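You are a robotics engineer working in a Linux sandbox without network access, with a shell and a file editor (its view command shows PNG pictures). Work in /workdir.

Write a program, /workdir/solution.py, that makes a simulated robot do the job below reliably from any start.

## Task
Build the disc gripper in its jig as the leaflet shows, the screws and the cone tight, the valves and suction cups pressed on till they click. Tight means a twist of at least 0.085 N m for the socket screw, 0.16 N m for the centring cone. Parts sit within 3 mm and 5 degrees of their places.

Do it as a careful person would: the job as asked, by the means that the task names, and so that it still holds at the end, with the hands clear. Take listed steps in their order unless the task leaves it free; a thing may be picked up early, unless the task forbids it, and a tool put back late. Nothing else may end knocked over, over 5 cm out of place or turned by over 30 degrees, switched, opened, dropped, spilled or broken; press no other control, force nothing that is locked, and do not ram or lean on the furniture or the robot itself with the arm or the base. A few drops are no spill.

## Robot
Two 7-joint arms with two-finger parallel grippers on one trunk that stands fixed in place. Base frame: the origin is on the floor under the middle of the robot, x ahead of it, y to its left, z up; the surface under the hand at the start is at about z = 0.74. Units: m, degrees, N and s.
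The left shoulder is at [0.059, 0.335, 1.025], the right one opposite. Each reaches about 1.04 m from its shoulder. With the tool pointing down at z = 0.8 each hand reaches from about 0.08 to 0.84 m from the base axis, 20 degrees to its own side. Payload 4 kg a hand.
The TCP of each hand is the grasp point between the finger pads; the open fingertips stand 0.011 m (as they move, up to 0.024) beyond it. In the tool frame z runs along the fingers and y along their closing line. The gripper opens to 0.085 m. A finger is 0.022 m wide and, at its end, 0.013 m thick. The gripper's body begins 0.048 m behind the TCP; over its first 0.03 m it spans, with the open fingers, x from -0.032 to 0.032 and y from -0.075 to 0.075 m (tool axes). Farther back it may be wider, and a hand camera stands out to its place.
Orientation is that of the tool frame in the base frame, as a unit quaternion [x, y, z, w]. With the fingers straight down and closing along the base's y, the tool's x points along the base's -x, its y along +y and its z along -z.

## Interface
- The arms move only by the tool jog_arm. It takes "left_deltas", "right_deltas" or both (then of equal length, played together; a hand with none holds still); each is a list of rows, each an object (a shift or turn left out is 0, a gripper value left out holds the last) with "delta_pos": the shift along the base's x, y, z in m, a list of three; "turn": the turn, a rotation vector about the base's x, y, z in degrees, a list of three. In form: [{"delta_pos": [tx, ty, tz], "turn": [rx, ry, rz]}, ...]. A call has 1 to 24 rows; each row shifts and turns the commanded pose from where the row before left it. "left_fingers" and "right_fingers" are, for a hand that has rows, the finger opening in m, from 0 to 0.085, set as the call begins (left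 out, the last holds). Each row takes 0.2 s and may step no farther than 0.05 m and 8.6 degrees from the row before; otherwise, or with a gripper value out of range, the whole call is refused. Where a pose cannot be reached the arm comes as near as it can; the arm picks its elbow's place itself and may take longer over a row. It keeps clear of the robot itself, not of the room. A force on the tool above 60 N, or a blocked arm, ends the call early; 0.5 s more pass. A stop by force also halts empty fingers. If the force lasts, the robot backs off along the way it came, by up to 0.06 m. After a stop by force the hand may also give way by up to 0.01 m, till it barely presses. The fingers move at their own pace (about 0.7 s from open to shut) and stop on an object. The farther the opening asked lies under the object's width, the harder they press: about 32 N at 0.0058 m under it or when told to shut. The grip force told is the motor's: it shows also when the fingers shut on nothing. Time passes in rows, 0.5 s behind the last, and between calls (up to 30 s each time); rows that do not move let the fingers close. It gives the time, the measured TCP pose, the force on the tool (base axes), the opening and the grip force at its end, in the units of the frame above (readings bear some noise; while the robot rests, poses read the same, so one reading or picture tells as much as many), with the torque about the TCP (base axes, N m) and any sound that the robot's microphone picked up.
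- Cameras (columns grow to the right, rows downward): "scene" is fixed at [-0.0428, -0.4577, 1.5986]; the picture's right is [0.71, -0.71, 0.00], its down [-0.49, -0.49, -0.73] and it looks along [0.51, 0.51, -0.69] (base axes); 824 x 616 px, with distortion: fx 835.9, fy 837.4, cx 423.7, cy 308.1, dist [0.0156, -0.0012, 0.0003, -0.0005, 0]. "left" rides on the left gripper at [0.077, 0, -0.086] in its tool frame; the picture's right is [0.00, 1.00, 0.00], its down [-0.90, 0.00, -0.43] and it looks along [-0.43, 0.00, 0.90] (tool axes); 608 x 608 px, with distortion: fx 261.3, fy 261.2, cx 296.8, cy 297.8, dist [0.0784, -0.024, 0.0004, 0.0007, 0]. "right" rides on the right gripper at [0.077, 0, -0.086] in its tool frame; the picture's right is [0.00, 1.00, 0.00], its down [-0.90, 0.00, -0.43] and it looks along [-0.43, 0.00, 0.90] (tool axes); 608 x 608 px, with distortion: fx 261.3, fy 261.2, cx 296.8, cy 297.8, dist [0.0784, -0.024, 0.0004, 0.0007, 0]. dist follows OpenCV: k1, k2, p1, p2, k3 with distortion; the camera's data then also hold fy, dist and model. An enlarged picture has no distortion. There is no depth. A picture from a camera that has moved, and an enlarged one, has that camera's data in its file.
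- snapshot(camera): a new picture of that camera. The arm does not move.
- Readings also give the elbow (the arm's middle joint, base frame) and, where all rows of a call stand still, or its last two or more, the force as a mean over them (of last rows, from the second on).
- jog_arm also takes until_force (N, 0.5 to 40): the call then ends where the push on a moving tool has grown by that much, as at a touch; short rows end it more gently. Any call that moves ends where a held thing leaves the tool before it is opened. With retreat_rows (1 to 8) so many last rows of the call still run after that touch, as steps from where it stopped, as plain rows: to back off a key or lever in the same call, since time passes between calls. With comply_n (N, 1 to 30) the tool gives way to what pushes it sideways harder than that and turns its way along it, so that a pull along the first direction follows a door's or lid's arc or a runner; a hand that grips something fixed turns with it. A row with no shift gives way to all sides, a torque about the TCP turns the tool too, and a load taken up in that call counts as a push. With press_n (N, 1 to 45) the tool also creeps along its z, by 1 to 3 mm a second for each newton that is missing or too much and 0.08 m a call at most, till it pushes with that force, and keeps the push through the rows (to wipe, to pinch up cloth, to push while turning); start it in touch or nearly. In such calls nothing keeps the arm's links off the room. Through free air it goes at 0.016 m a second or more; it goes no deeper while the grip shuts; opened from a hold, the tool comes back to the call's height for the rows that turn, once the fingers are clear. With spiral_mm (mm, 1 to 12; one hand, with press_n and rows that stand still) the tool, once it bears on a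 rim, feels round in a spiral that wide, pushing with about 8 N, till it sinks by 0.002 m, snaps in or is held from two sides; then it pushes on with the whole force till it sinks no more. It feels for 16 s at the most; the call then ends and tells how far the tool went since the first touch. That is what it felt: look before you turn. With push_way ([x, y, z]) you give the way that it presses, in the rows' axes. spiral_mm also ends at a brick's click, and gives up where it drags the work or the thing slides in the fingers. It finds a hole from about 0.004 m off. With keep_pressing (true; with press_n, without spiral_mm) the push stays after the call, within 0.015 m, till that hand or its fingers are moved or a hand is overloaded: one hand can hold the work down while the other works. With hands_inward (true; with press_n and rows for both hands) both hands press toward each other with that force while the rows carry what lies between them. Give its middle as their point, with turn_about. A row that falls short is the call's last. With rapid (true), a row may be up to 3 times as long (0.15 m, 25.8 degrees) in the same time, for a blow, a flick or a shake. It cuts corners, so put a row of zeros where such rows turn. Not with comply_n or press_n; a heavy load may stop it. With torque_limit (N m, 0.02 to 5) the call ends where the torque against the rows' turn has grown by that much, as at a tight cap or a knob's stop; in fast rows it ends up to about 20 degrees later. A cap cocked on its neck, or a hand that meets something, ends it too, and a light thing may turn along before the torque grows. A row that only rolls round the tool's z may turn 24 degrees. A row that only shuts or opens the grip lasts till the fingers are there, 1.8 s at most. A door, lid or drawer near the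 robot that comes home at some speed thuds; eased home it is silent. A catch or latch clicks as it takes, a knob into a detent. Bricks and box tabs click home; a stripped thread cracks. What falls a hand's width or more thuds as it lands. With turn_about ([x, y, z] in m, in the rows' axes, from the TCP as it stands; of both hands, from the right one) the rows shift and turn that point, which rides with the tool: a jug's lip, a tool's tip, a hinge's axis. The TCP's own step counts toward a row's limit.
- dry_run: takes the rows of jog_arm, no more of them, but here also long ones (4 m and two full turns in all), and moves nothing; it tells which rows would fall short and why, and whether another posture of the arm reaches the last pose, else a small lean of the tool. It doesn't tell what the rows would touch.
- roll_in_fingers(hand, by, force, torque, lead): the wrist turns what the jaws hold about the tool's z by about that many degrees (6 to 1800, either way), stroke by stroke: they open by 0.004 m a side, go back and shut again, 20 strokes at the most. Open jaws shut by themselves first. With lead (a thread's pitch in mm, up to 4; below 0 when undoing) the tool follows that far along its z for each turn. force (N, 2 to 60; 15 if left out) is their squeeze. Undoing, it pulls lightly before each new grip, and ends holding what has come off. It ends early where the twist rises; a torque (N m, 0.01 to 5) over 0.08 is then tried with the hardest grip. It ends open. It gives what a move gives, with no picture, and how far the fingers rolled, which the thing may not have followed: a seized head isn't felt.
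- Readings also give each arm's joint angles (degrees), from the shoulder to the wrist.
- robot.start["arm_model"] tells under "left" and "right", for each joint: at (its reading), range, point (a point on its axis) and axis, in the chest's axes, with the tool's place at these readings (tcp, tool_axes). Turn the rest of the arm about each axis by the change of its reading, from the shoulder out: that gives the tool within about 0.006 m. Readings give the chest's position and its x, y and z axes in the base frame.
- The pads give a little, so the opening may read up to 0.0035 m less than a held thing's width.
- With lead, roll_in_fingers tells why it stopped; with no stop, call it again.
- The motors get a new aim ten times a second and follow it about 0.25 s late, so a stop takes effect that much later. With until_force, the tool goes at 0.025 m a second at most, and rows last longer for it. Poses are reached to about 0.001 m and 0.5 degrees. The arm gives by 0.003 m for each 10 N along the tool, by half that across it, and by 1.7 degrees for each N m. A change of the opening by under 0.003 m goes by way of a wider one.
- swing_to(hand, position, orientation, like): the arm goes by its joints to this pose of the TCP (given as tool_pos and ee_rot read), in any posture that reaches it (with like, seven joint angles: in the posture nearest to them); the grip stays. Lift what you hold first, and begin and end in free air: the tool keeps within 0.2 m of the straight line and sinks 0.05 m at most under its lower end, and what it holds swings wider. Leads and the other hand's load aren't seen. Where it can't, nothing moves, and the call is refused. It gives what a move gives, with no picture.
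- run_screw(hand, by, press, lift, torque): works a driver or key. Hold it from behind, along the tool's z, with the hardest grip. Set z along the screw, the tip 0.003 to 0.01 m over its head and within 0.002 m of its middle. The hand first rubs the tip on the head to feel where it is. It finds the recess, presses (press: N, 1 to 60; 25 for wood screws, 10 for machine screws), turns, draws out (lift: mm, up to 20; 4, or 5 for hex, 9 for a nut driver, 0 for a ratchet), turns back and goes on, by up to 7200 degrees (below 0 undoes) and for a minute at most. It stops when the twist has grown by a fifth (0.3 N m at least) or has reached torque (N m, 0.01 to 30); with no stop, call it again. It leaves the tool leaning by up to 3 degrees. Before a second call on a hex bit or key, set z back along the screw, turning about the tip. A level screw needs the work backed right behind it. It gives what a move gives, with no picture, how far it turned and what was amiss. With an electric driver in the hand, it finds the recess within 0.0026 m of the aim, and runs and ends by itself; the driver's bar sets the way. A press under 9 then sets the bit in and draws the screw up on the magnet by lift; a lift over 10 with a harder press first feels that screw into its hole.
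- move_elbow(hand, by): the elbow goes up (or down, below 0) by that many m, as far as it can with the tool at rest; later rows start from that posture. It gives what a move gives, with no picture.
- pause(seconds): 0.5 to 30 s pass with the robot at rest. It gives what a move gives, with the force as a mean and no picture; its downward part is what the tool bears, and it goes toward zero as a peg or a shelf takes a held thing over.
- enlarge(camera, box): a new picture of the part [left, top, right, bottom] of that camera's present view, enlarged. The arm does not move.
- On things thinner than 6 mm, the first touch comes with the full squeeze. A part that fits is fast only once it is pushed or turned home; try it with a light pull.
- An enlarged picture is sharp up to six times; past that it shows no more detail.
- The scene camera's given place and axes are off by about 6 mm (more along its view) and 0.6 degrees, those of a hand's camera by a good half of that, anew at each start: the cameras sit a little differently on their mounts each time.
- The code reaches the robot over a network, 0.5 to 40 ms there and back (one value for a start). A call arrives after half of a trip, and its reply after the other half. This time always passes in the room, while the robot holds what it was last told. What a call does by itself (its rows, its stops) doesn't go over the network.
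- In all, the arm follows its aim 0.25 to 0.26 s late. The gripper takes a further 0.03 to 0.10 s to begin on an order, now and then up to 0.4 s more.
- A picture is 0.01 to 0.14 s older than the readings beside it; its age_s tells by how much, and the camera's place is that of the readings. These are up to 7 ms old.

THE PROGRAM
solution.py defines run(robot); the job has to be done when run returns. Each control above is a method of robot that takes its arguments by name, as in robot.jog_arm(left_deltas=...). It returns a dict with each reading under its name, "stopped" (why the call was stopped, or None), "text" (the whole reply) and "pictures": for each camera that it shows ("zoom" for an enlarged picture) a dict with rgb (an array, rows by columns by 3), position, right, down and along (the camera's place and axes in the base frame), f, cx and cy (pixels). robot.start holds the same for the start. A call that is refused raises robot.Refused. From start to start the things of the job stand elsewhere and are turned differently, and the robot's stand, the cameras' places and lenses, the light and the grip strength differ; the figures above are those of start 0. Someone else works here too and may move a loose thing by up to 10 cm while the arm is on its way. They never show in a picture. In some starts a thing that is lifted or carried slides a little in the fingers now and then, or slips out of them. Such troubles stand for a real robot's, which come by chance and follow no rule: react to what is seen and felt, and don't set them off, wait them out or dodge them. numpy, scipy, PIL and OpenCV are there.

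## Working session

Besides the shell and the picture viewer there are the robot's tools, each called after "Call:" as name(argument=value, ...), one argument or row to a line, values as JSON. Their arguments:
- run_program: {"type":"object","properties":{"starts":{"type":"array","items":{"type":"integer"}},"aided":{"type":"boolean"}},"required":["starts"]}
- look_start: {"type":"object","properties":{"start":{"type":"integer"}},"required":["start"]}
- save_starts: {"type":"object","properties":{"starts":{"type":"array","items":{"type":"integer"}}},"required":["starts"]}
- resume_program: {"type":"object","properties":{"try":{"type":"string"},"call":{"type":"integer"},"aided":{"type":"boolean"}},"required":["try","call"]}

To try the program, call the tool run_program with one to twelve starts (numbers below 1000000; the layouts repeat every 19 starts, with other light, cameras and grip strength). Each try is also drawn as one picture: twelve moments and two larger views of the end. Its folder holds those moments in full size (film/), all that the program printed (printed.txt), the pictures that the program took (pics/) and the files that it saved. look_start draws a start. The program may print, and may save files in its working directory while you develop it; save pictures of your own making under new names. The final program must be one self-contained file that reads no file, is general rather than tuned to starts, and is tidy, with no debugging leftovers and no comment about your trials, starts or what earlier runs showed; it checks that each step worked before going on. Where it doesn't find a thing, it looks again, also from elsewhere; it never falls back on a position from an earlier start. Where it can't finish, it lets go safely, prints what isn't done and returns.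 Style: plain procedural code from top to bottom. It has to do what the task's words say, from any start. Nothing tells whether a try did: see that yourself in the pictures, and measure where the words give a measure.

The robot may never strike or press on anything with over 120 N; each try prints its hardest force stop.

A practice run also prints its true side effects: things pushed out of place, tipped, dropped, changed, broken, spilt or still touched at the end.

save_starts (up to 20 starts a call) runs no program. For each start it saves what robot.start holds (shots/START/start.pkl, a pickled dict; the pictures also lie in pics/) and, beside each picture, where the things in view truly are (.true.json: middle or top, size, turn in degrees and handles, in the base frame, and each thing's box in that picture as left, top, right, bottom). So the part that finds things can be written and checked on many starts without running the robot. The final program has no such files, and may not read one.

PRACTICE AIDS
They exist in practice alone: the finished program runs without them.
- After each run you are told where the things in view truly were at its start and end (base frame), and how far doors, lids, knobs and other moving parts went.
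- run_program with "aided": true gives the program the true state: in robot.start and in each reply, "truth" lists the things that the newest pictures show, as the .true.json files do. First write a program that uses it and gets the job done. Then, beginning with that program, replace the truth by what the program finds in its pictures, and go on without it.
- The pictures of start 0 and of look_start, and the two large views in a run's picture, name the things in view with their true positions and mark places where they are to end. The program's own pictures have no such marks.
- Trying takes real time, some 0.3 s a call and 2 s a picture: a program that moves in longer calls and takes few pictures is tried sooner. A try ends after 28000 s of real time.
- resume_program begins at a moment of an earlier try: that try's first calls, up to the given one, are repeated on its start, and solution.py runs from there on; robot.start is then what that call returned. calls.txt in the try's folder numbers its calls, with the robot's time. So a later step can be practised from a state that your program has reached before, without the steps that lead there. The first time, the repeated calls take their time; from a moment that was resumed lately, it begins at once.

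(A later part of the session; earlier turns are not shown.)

View /tmp/a.png

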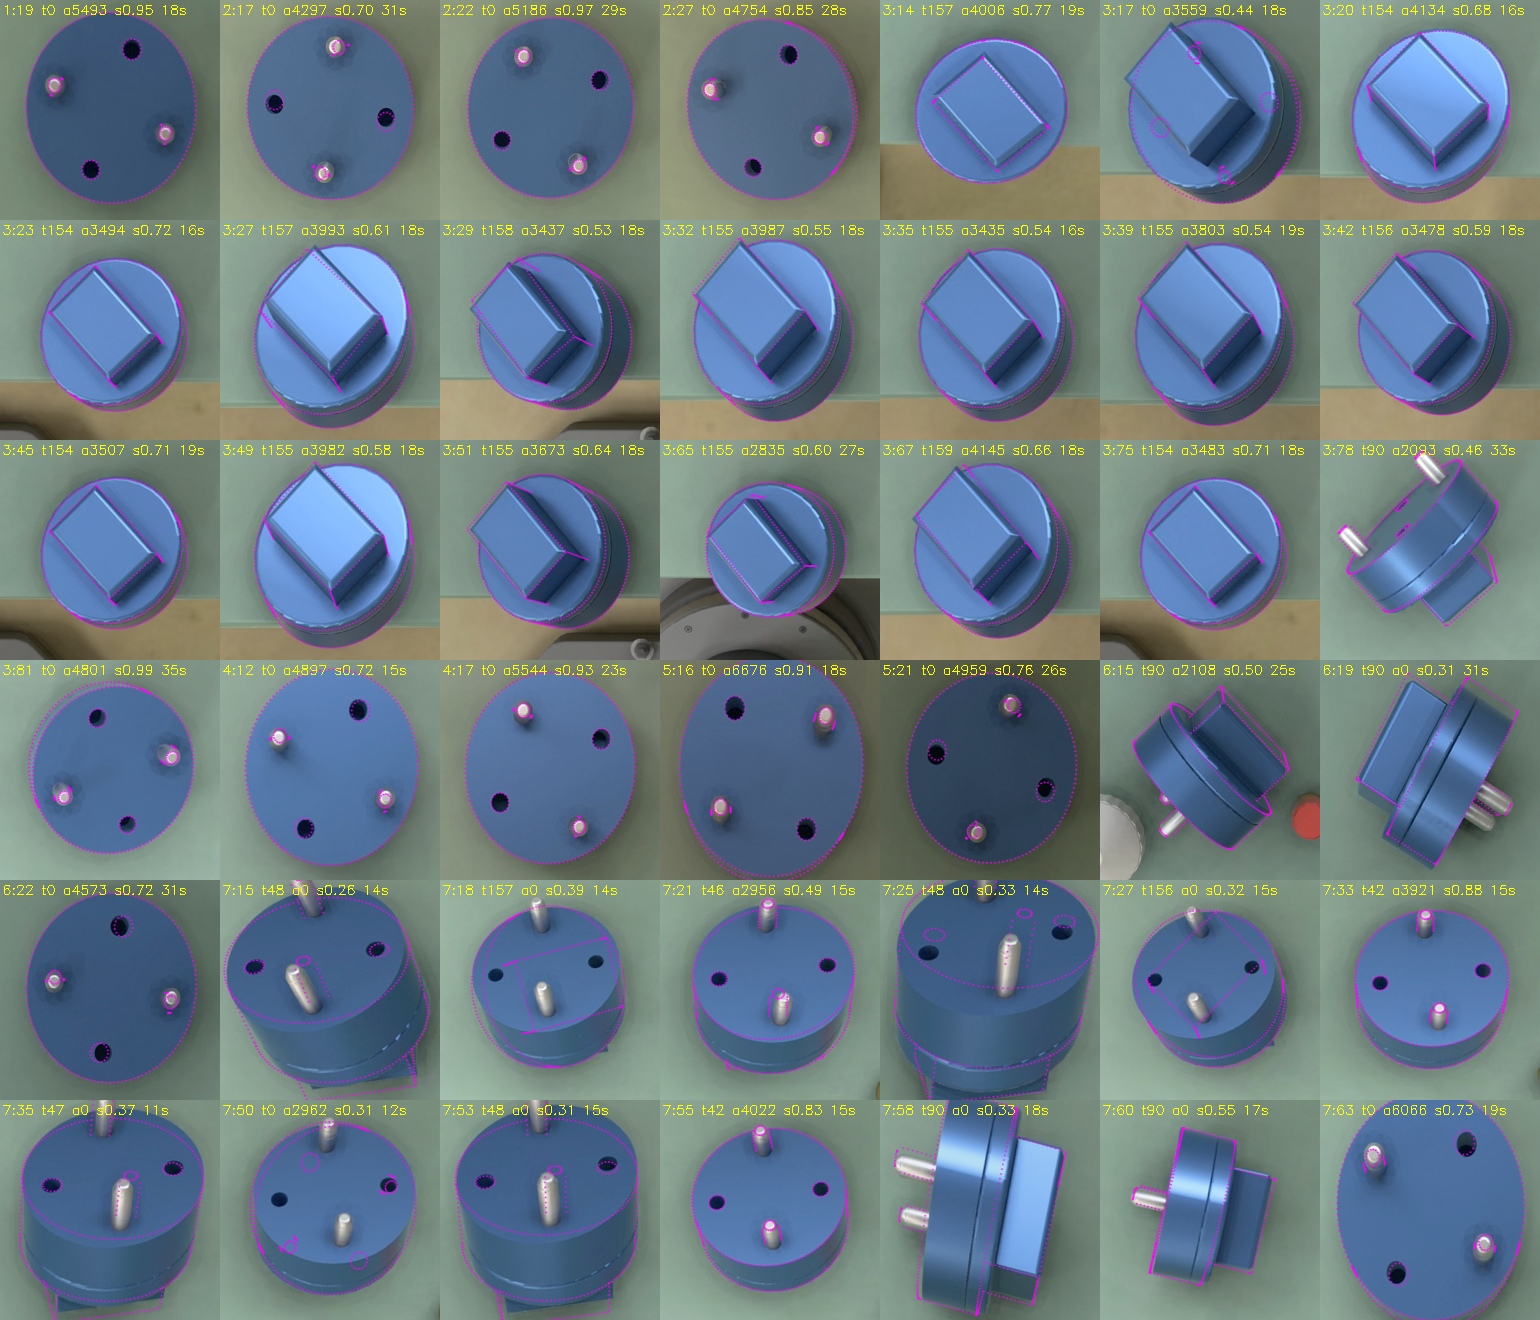

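```bash
cd /workdir; ls; wc -l p_*.py; cat mk.sh
```

```text
ba.py
bak5
bak6
bak7
bak8
bak9
build.py
cov.py
d_log.py
d_truth.py
devlib.py
dp.py
dr.py
dv.py
e0.py
e1.py
e2.py
e3.py
e4.py
ed.py
ed10.py
ed11.py
ed9.py
ee.py
gs.py
jj.py
kl.py
lib.py
lint.py
mk.sh
ml.py
mont.py
old_job.py
p_arm.py
p_draw.py
p_fit.py
p_head.py
p_job.py
p_parts.py
p_plan.py
p_scan.py
pics
ra.py
rb.py
rep.py
runs
shots
solution.py
sp.py
sp2.py
st.py
start0
sv.py
t1.py
t10.py
t2.py
t3.py
t4.py
t5.py
t6.py
t7.py
t8.py
t9.py
tr.sh
trace.txt
tv.py
vt.py
x_drift.py
x_drop.py
x_drop2.py
x_key.py
x_lean.py
x_peck.py
x_slide.py
x_state.py
x_survey.py
  223 p_arm.py
   75 p_draw.py
  232 p_fit.py
   86 p_head.py
  719 p_job.py
   74 p_parts.py
  164 p_plan.py
  464 p_scan.py
 2037 total
#!/bin/bash
# mk.sh [extra files] : dev build ; mk.sh final : final build
F="p_head.py p_draw.py p_parts.py p_fit.py p_arm.py p_plan.py p_scan.py p_job.py"
if [ "$1" = final ]; then cat $F > solution.py; else cat $F d_log.py "$@" > solution.py; fi
if [ "$1" = final ]; then python3 lint.py f; else python3 lint.py; fi
```

```bash
cd /workdir; cat p_scan.py
```

```text
# ---------------------------------------------------------------- seeing a thing from close by

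@dataclass(eq=False)
class Thing:
    """A part or fixture that has been found.

    level: the height of what it lies on. doubtful: it needs a closer look before a hand takes it.
    turns: how far it has been screwed in.
    """
    kind: SimpleNamespace
    pose: np.ndarray
    level: float = TABLE
    mounted: bool = False
    racked: bool = False
    doubtful: bool = False
    turns: float = 0


def named(job, name):
    return [thing for thing in job.things if thing.kind.name == name]


def missing(job):
    return [name for name, kind in KINDS.items() if len(named(job, name)) < kind.count]


def is_loose(thing):
    return not (thing.mounted or thing.racked)


def is_standing(thing):
    return lean_of(thing.pose) < 2


def middle_of(thing):
    return transform(thing.pose, [0, 0, thing.kind.height - min(thing.kind.height / 2, 0.015)])


def neighbours(job, thing, gap):
    """The loose things within the gap of this one, nearest first."""
    def distance(other):
        return np.linalg.norm((middle_of(other) - middle_of(thing))[:2]) - other.kind.radius - thing.kind.radius

    return sorted((other for other in job.things if other is not thing and is_loose(other) and distance(other) < gap),
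                  key=distance)


def resting(kind, place, turn):
    """The pose in which a thing that is turned like this lies over the place and touches its level."""
    middle = turn @ [0, 0, kind.height - min(kind.height / 2, 0.015)]
    return pose_of(place - np.r_[middle[:2], (kind.points @ turn[2]).min()], turn)


def shapes_round(job, thing):
    """What may hide parts of the thing: the fingers and its neighbours."""
    for hand in job.hands:
        if hand.part:
            hand.part.pose = hand.pose @ hand.grip
    near = [(other.kind.drawing, other.pose) for other in job.things if other is not thing
            and np.linalg.norm(other.pose[:2, 3] - thing.pose[:2, 3]) < thing.kind.radius + other.kind.radius + 0.09]
    return near + [(hand_shapes(hand.opening), hand.pose) for hand in job.hands
                   if np.linalg.norm(hand.pose[:3, 3] - thing.pose[:3, 3]) < 0.22]


def shows_coils(view, pose):
    """Whether light and dark stripes follow each other up a spring's near side, as they do not on a bare post."""
    eye = transform(inverse(pose), view["pose"][:3, 3])
    lines = spokes(6.6, np.degrees(np.arctan2(eye[1], eye[0])) - 40, 36)[:9]
    points = np.array([[(x, y, z) for z in np.arange(3, 17, 0.2)] for x, y in lines]) * MM
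    light = log_brightness(view, transform(pose, points))
    return np.median(np.abs(ndimage.gaussian_filter1d(light, 1.5) - ndimage.gaussian_filter1d(light, 7))) > 0.035


def measure(job, hand, thing, strict=False):
    """Looks at a thing whose pose is nearly known and corrects its pose. Tells whether it was seen."""
    kind = thing.kind
    view = view_of(job, hand, middle_of(thing), np.hypot(kind.radius, min(kind.height, 0.05) / 3) + 0.009)
    others = shapes_round(job, thing)
    has_yaw = kind.repeat or abs(lean_of(thing.pose) - 90) < 60
    spread, fits = [0.002, 0.002, 0.002, 0.2, 0.2, 2 if has_yaw else 0.01], []
    for yaws, rises in ((range(-4, 5, 2), (-1.2, 1.2)), (range(-3, 4, 2), (0,))):
        guesses = [nudged(thing.pose, np.array([0, 0, rise * MM, 0, 0, yaw]))
                   for yaw in (yaws if has_yaw else [0]) for rise in rises]
        fits.append(refine(view, kind.drawing, search(view, kind.drawing, guesses, 0.006, others), spread, others))
        if strict or fits[-1][1] > 0.75:
            break
    pose, share = max(fits, key=lambda fit: fit[1])
    if kind.radius < 0.015 or kind.name in ("key", "jig"):
        sight = middle_of(thing) - view["pose"][:3, 3]
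        pose = shifted(pose, sight * (thing.pose[2, 3] - pose[2, 3]) / sight[2])
    seen = share >= kind.match * (1 if is_standing(thing) else 0.7) + 0.2 * strict
    if kind.name == "spring" and is_standing(thing) and pose[2, 3] > TABLE + 0.05:
        seen = seen and shows_coils(view, pose)
    if seen:
        thing.pose = pose
    return seen


def turns_at_rest(kind):
    """The ways in which a thing may be turned when it has fallen."""
    if kind.name == "key":
        return [rotation([0, 0, heading]) @ rotation([0, tilt, 0])
                for tilt in kind.rests[1:] + kind.slants for heading in range(0, 360, 6)]
    return [rotation([0, 0, heading]) @ rotation([0, tilt, 0]) @ rotation([0, 0, spin - heading * (tilt < 45)])
            for tilt in kind.rests + kind.slants
            for heading in range(0, 360, 360 if tilt % 180 == 0 else 45 if tilt < 45 else 15 if kind.repeat else 10)
            for spin in range(0, kind.repeat or 1, 90 if kind.name == "block" else 6)]


def laid_on(view, kind, pixel, level, turn):
    """The pose of a thing that is turned like this, touches the level, and has its middle at the pixel."""
    height = middle_of(Thing(kind, resting(kind, UP * level, turn)))[2]
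    return resting(kind, np.r_[ray_to_height(view, pixel, height)[:2], level], turn)


def settle(view, thing):
    """A thing that seems to lie nearly as it would on a flat floor is taken to lie just so."""
    miss = min((rest - lean_of(thing.pose) for rest in thing.kind.rests), key=abs)
    if abs(miss) < 8 and thing.kind.name != "plate":
        turn = rotation(unit(np.cross(UP, thing.pose[:3, 2])) * miss) @ thing.pose[:3, :3]
        thing.pose = laid_on(view, thing.kind, project(view, middle_of(thing)), thing.level, turn)


def evidence_for(job, view, thing):
    """How each pixel speaks for or against the thing's tinted portion, and its bare one, being there."""
    mat, tints = tints_of(view["rgb"], np.linalg.norm(middle_of(thing) - view["pose"][:3, 3]) / view["f"])
    tint = thing.kind.tint
    own = ndimage.binary_fill_holes(ndimage.binary_closing(tints[tint], np.ones((3, 3))))
    known, alike = np.zeros((2, *own.shape), bool)
    for drawing, pose in shapes_round(job, thing):
        covered = ndimage.binary_dilation(silhouette(view, slices_of(drawing, 2), pose))
        known |= covered
        if tint in ("grey", "black") or any(drawing is kind.drawing for kind in KINDS.values() if kind.tint == tint):
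            alike |= covered
    return (np.select([own & ~alike, mat & ~own], [1, -1], 0).astype(np.float32),
            np.select([mat | own, ~known], [-1, 1], 0).astype(np.float32))


def fit_anyhow(job, view, thing, levels):
    """Fits a thing that may lie in any way, on one of the levels, to the picture's colours and edges.

    Gives the thing as it seems to lie and the area (mm2) that speaks for it, which is 0 if the fit is poor.
    """
    kind = thing.kind
    per_mm = min(1.0, 0.03 / kind.radius)
    small = shrunk(view, int(len(view["rgb"]) * per_mm * np.linalg.norm(middle_of(thing) - view["pose"][:3, 3]) / view["f"] / MM))
    evidence, slices, others = evidence_for(job, small, thing), slices_of(kind.drawing, 1 / per_mm), shapes_round(job, thing)
    span = int(min(0.012 + 0.7 * kind.radius, 0.033) / MM * per_mm)
    padded = [np.pad(layer, span) for layer in evidence]
    guesses, pixel, props = [], project(small, middle_of(thing)), cKDTree(obstacles(job, thing))

    def is_stable(pose):
        propped = props.query(transform(pose, kind.points))[0].min() < 0.01
        return kind.name != "key" or propped or min(abs(lean_of(pose) - rest) for rest in kind.rests) < 8

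    for level, turn in product(levels, turns_at_rest(kind)):
        drawn = silhouette(small, slices, laid_on(small, kind, pixel, level, turn), kind.bare)
        votes = sum(cv2.matchTemplate(layer, np.float32(drawn == value), cv2.TM_CCORR)
                    for value, layer in zip((1, 2) if kind.bare else (1,), padded))
        slide = np.array(np.unravel_index(votes.argmax(), votes.shape))[::-1] - span
        guesses.append((votes.max(), level, laid_on(small, kind, pixel + slide, level, turn)))
    fits = []
    spread = [0.003, 0.003, 0.12 * kind.radius, 4, 4, 5]
    for _, level, pose in sorted(guesses, key=lambda guess: (not is_stable(guess[2]), -guess[0]))[:16]:
        if kind.name == "block":
            pose = search(view, kind.drawing, [pose @ upright([0, 0, 0], spin) for spin in range(0, 180, 10)], 0.003, others)
        for picture in (small, small, view) if per_mm < 1 else (view,):
            pose, share = refine(picture, kind.drawing, pose, spread, others)
        drawn = silhouette(small, slices, pose, kind.bare)
        area = (evidence[0][drawn == 1].sum() + evidence[1][drawn == 2].sum()) / per_mm ** 2
        fringe = ndimage.binary_dilation(drawn, iterations=5) & ~ndimage.binary_dilation(drawn, iterations=2)
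        good = (share > 0.7 * kind.match and area > 0.3 * np.count_nonzero(drawn) / per_mm ** 2
                and np.mean(evidence[0][fringe] > 0) < 0.4 and is_stable(pose))
        fits.append((Thing(kind, pose, level), max(area, 0) * (0.4 + share) * good))
    found, area = max(fits, key=lambda fit: fit[1])
    settle(view, found)
    found.doubtful = kind.name == "screw" and abs(lean_of(found.pose) - 90) > 60
    return found, area


def size_in_view(kind):
    return max(kind.radius * 1.3, kind.height - 0.01) + 0.016


def look_over(job, hand, part):
    """Looks from close by how a part lies."""
    found, area = fit_anyhow(job, view_of(job, hand, middle_of(part), size_in_view(part.kind)), part, [part.level])
    if not area:
        raise lost(job, part, "is not where it was")
    part.pose, part.doubtful = found.pose, found.doubtful


def measure_grip(job, hand):
    """Looks at the part in the hand and corrects how it sits there. Tells whether it still sits well.

    The picture tells little of a small part's distance, so such a part is taken to have slid along its own axis.
    """
    kind, before = hand.part.kind, hand.grip
    view = view_of(job, hand, transform(hand.pose @ hand.grip, [0, 0, kind.height / 2 - 0.002]),
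                   np.hypot(kind.radius, kind.height / 3) + 0.01)
    view["pose"] = hand.mount
    others = [(hand_shapes(hand.opening - MM), np.eye(4))]
    guesses = [hand.grip @ pose_of(-UP * slide * MM) for slide in range(-2, 18, 2)]
    grip = search(view, kind.drawing, guesses, 0.003, others, level=False)
    grip, share = refine_from_round(view, kind.drawing, grip, 0.0006,
                                    [0.002, 0.002, 0.002, 1, 2, 3 if kind.repeat else 0.01], others)
    if kind.radius < 0.015:
        middle = transform(grip, [0, 0, kind.height / 2])
        sight, across = middle - hand.mount[:3, 3], np.cross(hand.grip[:3, 2], [0, 1, 0])
        grip = shifted(grip, sight * ((transform(hand.grip, [0, 0, kind.height / 2]) - middle) @ across) / (sight @ across))
    if share >= kind.match:
        hand.grip = grip
    return share >= kind.match and np.linalg.norm(grip[:3, 3] - before[:3, 3]) < 0.006


def see_handle(job, hand):
    """Finds how the key hangs in the fingers, from the outline of its yellow handle. Tells whether it was seen."""
    view = view_of(job, hand, transform(hand.pose, [0.002, 0, 0.005]), 0.052)
    view["pose"] = hand.mount
    red, green, blue = np.moveaxis(cv2.GaussianBlur(view["rgb"].astype(np.float32), (0, 0), 1.5), -1, 0)
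    ways, side = spokes(1.0, 0, 36).T, np.sign(hand.grip[0, 1])

    def grip_of(x, z, swivel):
        turn = rotation([0, swivel, 0]) @ np.array([[0, side, 0], [side, 0, 0], [0, 0, -1]])
        return pose_of([x * MM, 0, z * MM], turn) @ pose_of(-UP * KEY_LENGTH)

    def misfit(values, outline):
        drawn = project(view, transform(grip_of(*values), HANDLE["hull"] * MM))
        return np.r_[(drawn @ ways).max(0) - outline, values / [2, 30, 10]]

    for vivid in (0.125, 0.15, 0.18):
        yellow = (green - blue > vivid * (red + green + blue + 30)) & (green > 0.6 * red) & (green < red)
        labels, _ = ndimage.label(ndimage.binary_opening(yellow, iterations=3))
        pixels = np.argwhere((labels > 0) & (np.bincount(labels.ravel())[labels] > 2500))[:, ::-1]
        if len(pixels):
            fit = least_squares(misfit, np.zeros(3), loss="soft_l1", args=[(pixels @ ways).max(0)])
            if np.median(np.abs(fit.fun)) < 2.5:
                hand.grip = grip_of(*fit.x)
                return True
    return False


# ---------------------------------------------------------------- finding the things on the bench

CELL = 2.5 * MM
BENCH = np.stack(np.meshgrid(np.arange(0.2, 1.0, CELL), np.arange(-0.75, 0.75, CELL), [TABLE], indexing="ij"), -1)[:, :, 0]


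def cells_of(points):
    index = np.round((points[..., :2] - BENCH[0, 0, :2]) / CELL).astype(int)
    return tuple(np.clip(index, 0, np.array(BENCH.shape[:2]) - 1).T)


def grown(cells, margin):
    size = 2 * int(round(margin / CELL)) + 1
    return cv2.dilate(cells.astype(np.uint8), cv2.getStructuringElement(cv2.MORPH_ELLIPSE, (size, size))) > 0


def bench_map(view):
    """The view redrawn with one pixel for each cell of the bench, and the cells that it shows."""
    pixels, eye = project(view, BENCH).astype(np.float32), view["pose"][:3, 3]
    rgb = cv2.remap(cv2.GaussianBlur(view["rgb"], (0, 0), 1.2), pixels[..., 0], pixels[..., 1], cv2.INTER_LINEAR)
    return {"rgb": rgb, "f": (eye[2] - TABLE) / CELL, "centre": (eye - BENCH[0, 0])[1::-1] / CELL,
            "pose": pose_of(eye, [(0, 1, 0), (1, 0, 0), (0, 0, -1)]),
            "shown": in_picture(view, pixels) & (pixels[..., 1] < view["centre"][1] - 0.02 * view["f"])}


def shadow_of(kind, pose, bench):
    """The cells of the bench that a thing hides from the camera."""
    return silhouette(bench, slices_of(kind.drawing, 2.5), pose) > 0


def blobs_of(cells):
    """The patches that are no smaller than the smallest part."""
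    labels, _ = ndimage.label(ndimage.binary_opening(ndimage.binary_fill_holes(cells), np.ones((2, 2))))
    return [labels == label for label in np.flatnonzero(np.bincount(labels.ravel())[1:] >= 8) + 1]


def mat_outline(mat):
    """The cells within the outline of the large patches of mat."""
    labels, _ = ndimage.label(ndimage.binary_opening(mat, np.ones((5, 5))))
    cells = np.argwhere((labels > 0) & (np.bincount(labels.ravel())[labels] > 1000))
    inside = np.zeros(mat.shape, np.uint8)
    if len(cells):
        cv2.fillConvexPoly(inside, cv2.convexHull(cells[:, ::-1].astype(np.int32)), 1)
    return inside > 0


def fit_blob(view, bench, kind, blob):
    """Fits a standing thing of this kind to the patch. Gives the thing and by how much it passes as a match."""
    middle = BENCH[blob].mean(0)
    if not 0.45 < blob.sum() / shadow_of(kind, upright(middle), bench).sum() < 2.2:
        return None, 0
    guesses = []
    for yaw in range(0, kind.repeat or 1, 6):
        if yaw % 12 == 0:
            offset = middle - BENCH[shadow_of(kind, upright(middle, yaw), bench)].mean(0)
        guesses.append(upright(middle + offset, yaw))
    pose = search(view, kind.drawing, guesses, 0.003 + 0.25 * kind.radius)
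    pose, share = refine(view, kind.drawing, pose, [0.003, 0.003, 1e-5, 0.01, 0.01, 3 if kind.repeat else 0.01])
    shadow = shadow_of(kind, pose, bench)
    overlap = (shadow & blob).sum() / (shadow | blob).sum()
    return Thing(kind, pose, mounted=kind.name in ("jig", "rack")), min(share - 0.5 * kind.match, overlap - 0.45)


def levels_behind(job, eye, cells):
    """The heights on which a thing may lie that hides these cells of the bench from the eye."""
    rays = cells[::len(cells) // 9 + 1, None] + np.linspace(0, 0.3, 130)[:, None] * (eye - cells.mean(0))
    hidden = np.zeros(rays.shape[:2], bool)
    for thing in job.things:
        if thing.mounted and thing.kind.radius > 0.02:
            back = inverse(thing.pose)
            hidden |= hidden_by(thing.kind.drawing, transform(back, rays.reshape(-1, 3)) / MM,
                                transform(back, eye) / MM).reshape(hidden.shape)
    hits = np.where(hidden, rays[..., 2], 0).max(1)[hidden.any(1)]
    return [TABLE] + ([np.percentile(hits, 50, method="lower") + 0.001] if len(hits) else [])


def key_in_tube(job, view, place):
    """The key, if the handle that hides this place of the bench stands over the tube, however it is turned."""
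    home = key_home(job)[:3, 3]
    tip = ray_to_height(view, project(view, place), home[2] + KEY_LENGTH) - UP * KEY_LENGTH
    if np.linalg.norm(tip - home) < 0.025:
        pose = search(view, [HANDLE], [upright(tip, yaw) for yaw in range(0, 180, 3)], 0.006)
        pose, share = refine(view, [HANDLE], pose, [0.003, 0.003, 1e-5, 0.01, 0.01, 3])
        if share > 0.5:
            return Thing(KINDS["key"], pose, TABLE + RACK_TOP, racked=True)


def inspect_blob(job, hand, kind, blob):
    """Looks closely whether the patch is a thing of this kind, lying in any way."""
    if not 0.15 < blob.sum() * CELL ** 2 / (2 * kind.radius * max(2 * kind.radius, min(kind.height, 0.05))) < 4:
        return None, 0
    place = BENCH[blob].mean(0)
    view = view_of(job, hand, place, size_in_view(kind))
    if kind.name == "key" and named(job, "rack") and (key := key_in_tube(job, view, place)):
        return key, np.inf
    guess = Thing(kind, pose_of(place - middle_of(Thing(kind, np.eye(4)))))
    return fit_anyhow(job, view, guess, levels_behind(job, view["pose"][:3, 3], BENCH[blob]))


def in_rack(rack):
    return [Thing(KINDS[name], rack.pose @ home, TABLE + RACK_TOP, racked=True) for name, home in IN_RACK]


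def take_stock(job, hand, closely):
    """Brings the list of things up to date with a view from above. Gives the middles of patches that it cuts."""
    view = enlarged(job, hand, (159, 13, 435, 289))
    bench = bench_map(view)
    mat, tints = tints_of(bench["rgb"], CELL, bench["shown"])
    known = {tint: np.zeros_like(mat) for tint in tints}

    def account_for(thing):
        shadow = grown(shadow_of(thing.kind, thing.pose, bench), 0.004)
        for tint in {"grey", "black", thing.kind.tint, *(("red", "orange") if thing.kind.tint in ("red", "orange") else ())}:
            known[tint] |= shadow

    for thing in list(job.things):
        shadow = shadow_of(thing.kind, thing.pose, bench)
        if is_loose(thing) and (shadow & mat & ~tints["black"]).sum() > 0.7 * shadow.sum():
            job.things.remove(thing)
        else:
            account_for(thing)
    rim = grown(~bench["shown"], CELL)
    on_mat = ~grown(bench["shown"] & ~mat_outline(mat), 0.005)
    blobs = [(blob, tint) for tint, cells in tints.items() for blob in blobs_of(cells & ~known[tint])]
    cut = []
    for blob, tint in sorted(blobs, key=lambda pair: -pair[0].sum()):
        blob &= ~known[tint]
        if blob.sum() < 8 or on_mat[blob].mean() < 0.7 or (mat | known["grey"])[grown(blob, 0.008)].mean() < 0.1:
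            continue
        if (blob & rim).any():
            cut += [BENCH[blob].mean(0)] if closely or tint != "black" else []
            continue
        kinds = [kind for kind in KINDS.values() if kind.tint == tint and (kind.name in missing(job) or not closely)]
        fits = [inspect_blob(job, hand, kind, blob) if closely and kind.name not in ("jig", "rack")
                else fit_blob(view, bench, kind, blob) for kind in kinds if closely or kind.name not in ("screw", "key")]
        found, margin = max(fits, key=lambda fit: fit[1], default=(None, 0))
        if margin > 0 and sum(np.linalg.norm(middle_of(found) - dud) < 0.01 for dud in job.duds) < 2:
            for thing in [found] + (in_rack(found) if found.kind.name == "rack" else []):
                job.things.append(thing)
                account_for(thing)
            for thing in neighbours(job, found, 0.015) if closely else ():
                look_over(job, hand, thing)
                account_for(thing)
    job.ground |= mat | (known["grey"] & bench["shown"])
    return cut


def lookout(hand, spot):
    """The pose from which the hand's camera looks down on the spot, as steeply as its reach allows."""
    outward = unit(np.cross(UP, hand.shoulder - spot))
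    for lean in range(0, 40, 2):
        pose = pose_of(spot, rotation(outward * lean)) @ tool_pose([-0.07, 0, 0.355], 180 * hand.sign)
        if stretch(hand, pose) < ARM_LENGTH - 0.03:
            break
    return pose


def scan(job, place, closely):
    spot = np.array([np.clip(place[0], 0.38, 0.78), np.clip(place[1], -0.6, 0.6), TABLE])
    hand = job.hands[0 if spot[1] >= 0 else 1]
    travel(job, hand, lookout(hand, spot))
    return take_stock(job, hand, closely)


def places_on_bench(xs, ys):
    """A grid of places, the left hand's first, in the order of a short path."""
    return [(x, y) for row, y in enumerate(ys) for x in xs[::(-1) ** row]]


def look_round(job, places, closely=True):
    """Scans the places, and then what their views cut, till nothing is missing."""
    cut = []
    for place in places:
        if missing(job) or not closely:
            cut += scan(job, place, closely)
    while cut and missing(job):
        place = cut.pop(0)
        if not job.ground[cells_of(place)]:
            scan(job, place, closely)
            cut = [other for other in cut if np.linalg.norm(other - place) > 0.06]


def look_in_places(job, guesses):
    """Looks whether a missing thing stands in one of the places that were made for it."""
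    for thing in guesses:
        if thing.kind.name in missing(job) and not any(np.linalg.norm(other.pose[:3, 3] - thing.pose[:3, 3]) < 0.01
                                                       for other in named(job, thing.kind.name)):
            choice = plan(job, [thing], [thing.pose], LEANS)
            if choice:
                travel(job, choice.hand, backed_off(choice.grasp), open_width(choice.width))
                if measure(job, choice.hand, thing, strict=True):
                    job.things.append(thing)


def look_again(job):
    """Searches for what is missing, first where it was last seen, then all over the bench; each time from elsewhere."""
    aside = spokes(min(0.025 * job.mishaps, 0.08), 137 * job.mishaps)[0]
    look_round(job, job.last_seen[:2] + aside + np.vstack([(0, 0), spokes(0.16, 0)]))
    look_in_places(job, job.seats + [thing for rack in named(job, "rack") for thing in in_rack(rack)])
    look_round(job, places_on_bench((0.4, 0.56, 0.76), (0.6, 0.37, 0.12, -0.12, -0.37, -0.6)))
    if missing(job) and job.duds:
        job.duds = []
        look_again(job)
    if missing(job):
        raise GiveUp("these are not found: " + ", ".join(missing(job)))


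def far_wall(ground):
    """Points on whatever closes off the bench's far side, such as the leaflet, which leans away."""
    closed = ndimage.binary_opening(~ground & (BENCH[..., 0] > 0.55), np.ones((16, 3)))
    starts = np.where(closed, BENCH[..., 0], 2).min(0) + 2 * ~(ground & (BENCH[..., 0] < 0.6)).any(0)
    starts = ndimage.minimum_filter1d(ndimage.median_filter(starts, 41), 13)
    feet = [(x, y) for x, y in zip(starts[::5], BENCH[0, ::5, 1]) if x < 0.87 and abs(y) < 0.6]
    return np.array([(x + 0.3 * z, y, TABLE + z) for x, y in feet for z in np.arange(0, 0.28, 0.015)]).reshape(-1, 3)


def survey(job):
    look_round(job, places_on_bench((0.42, 0.7), (0.5, 0.25, 0.0, -0.25, -0.5)), closely=False)
    look_again(job)
    job.wall = far_wall(job.ground)
```

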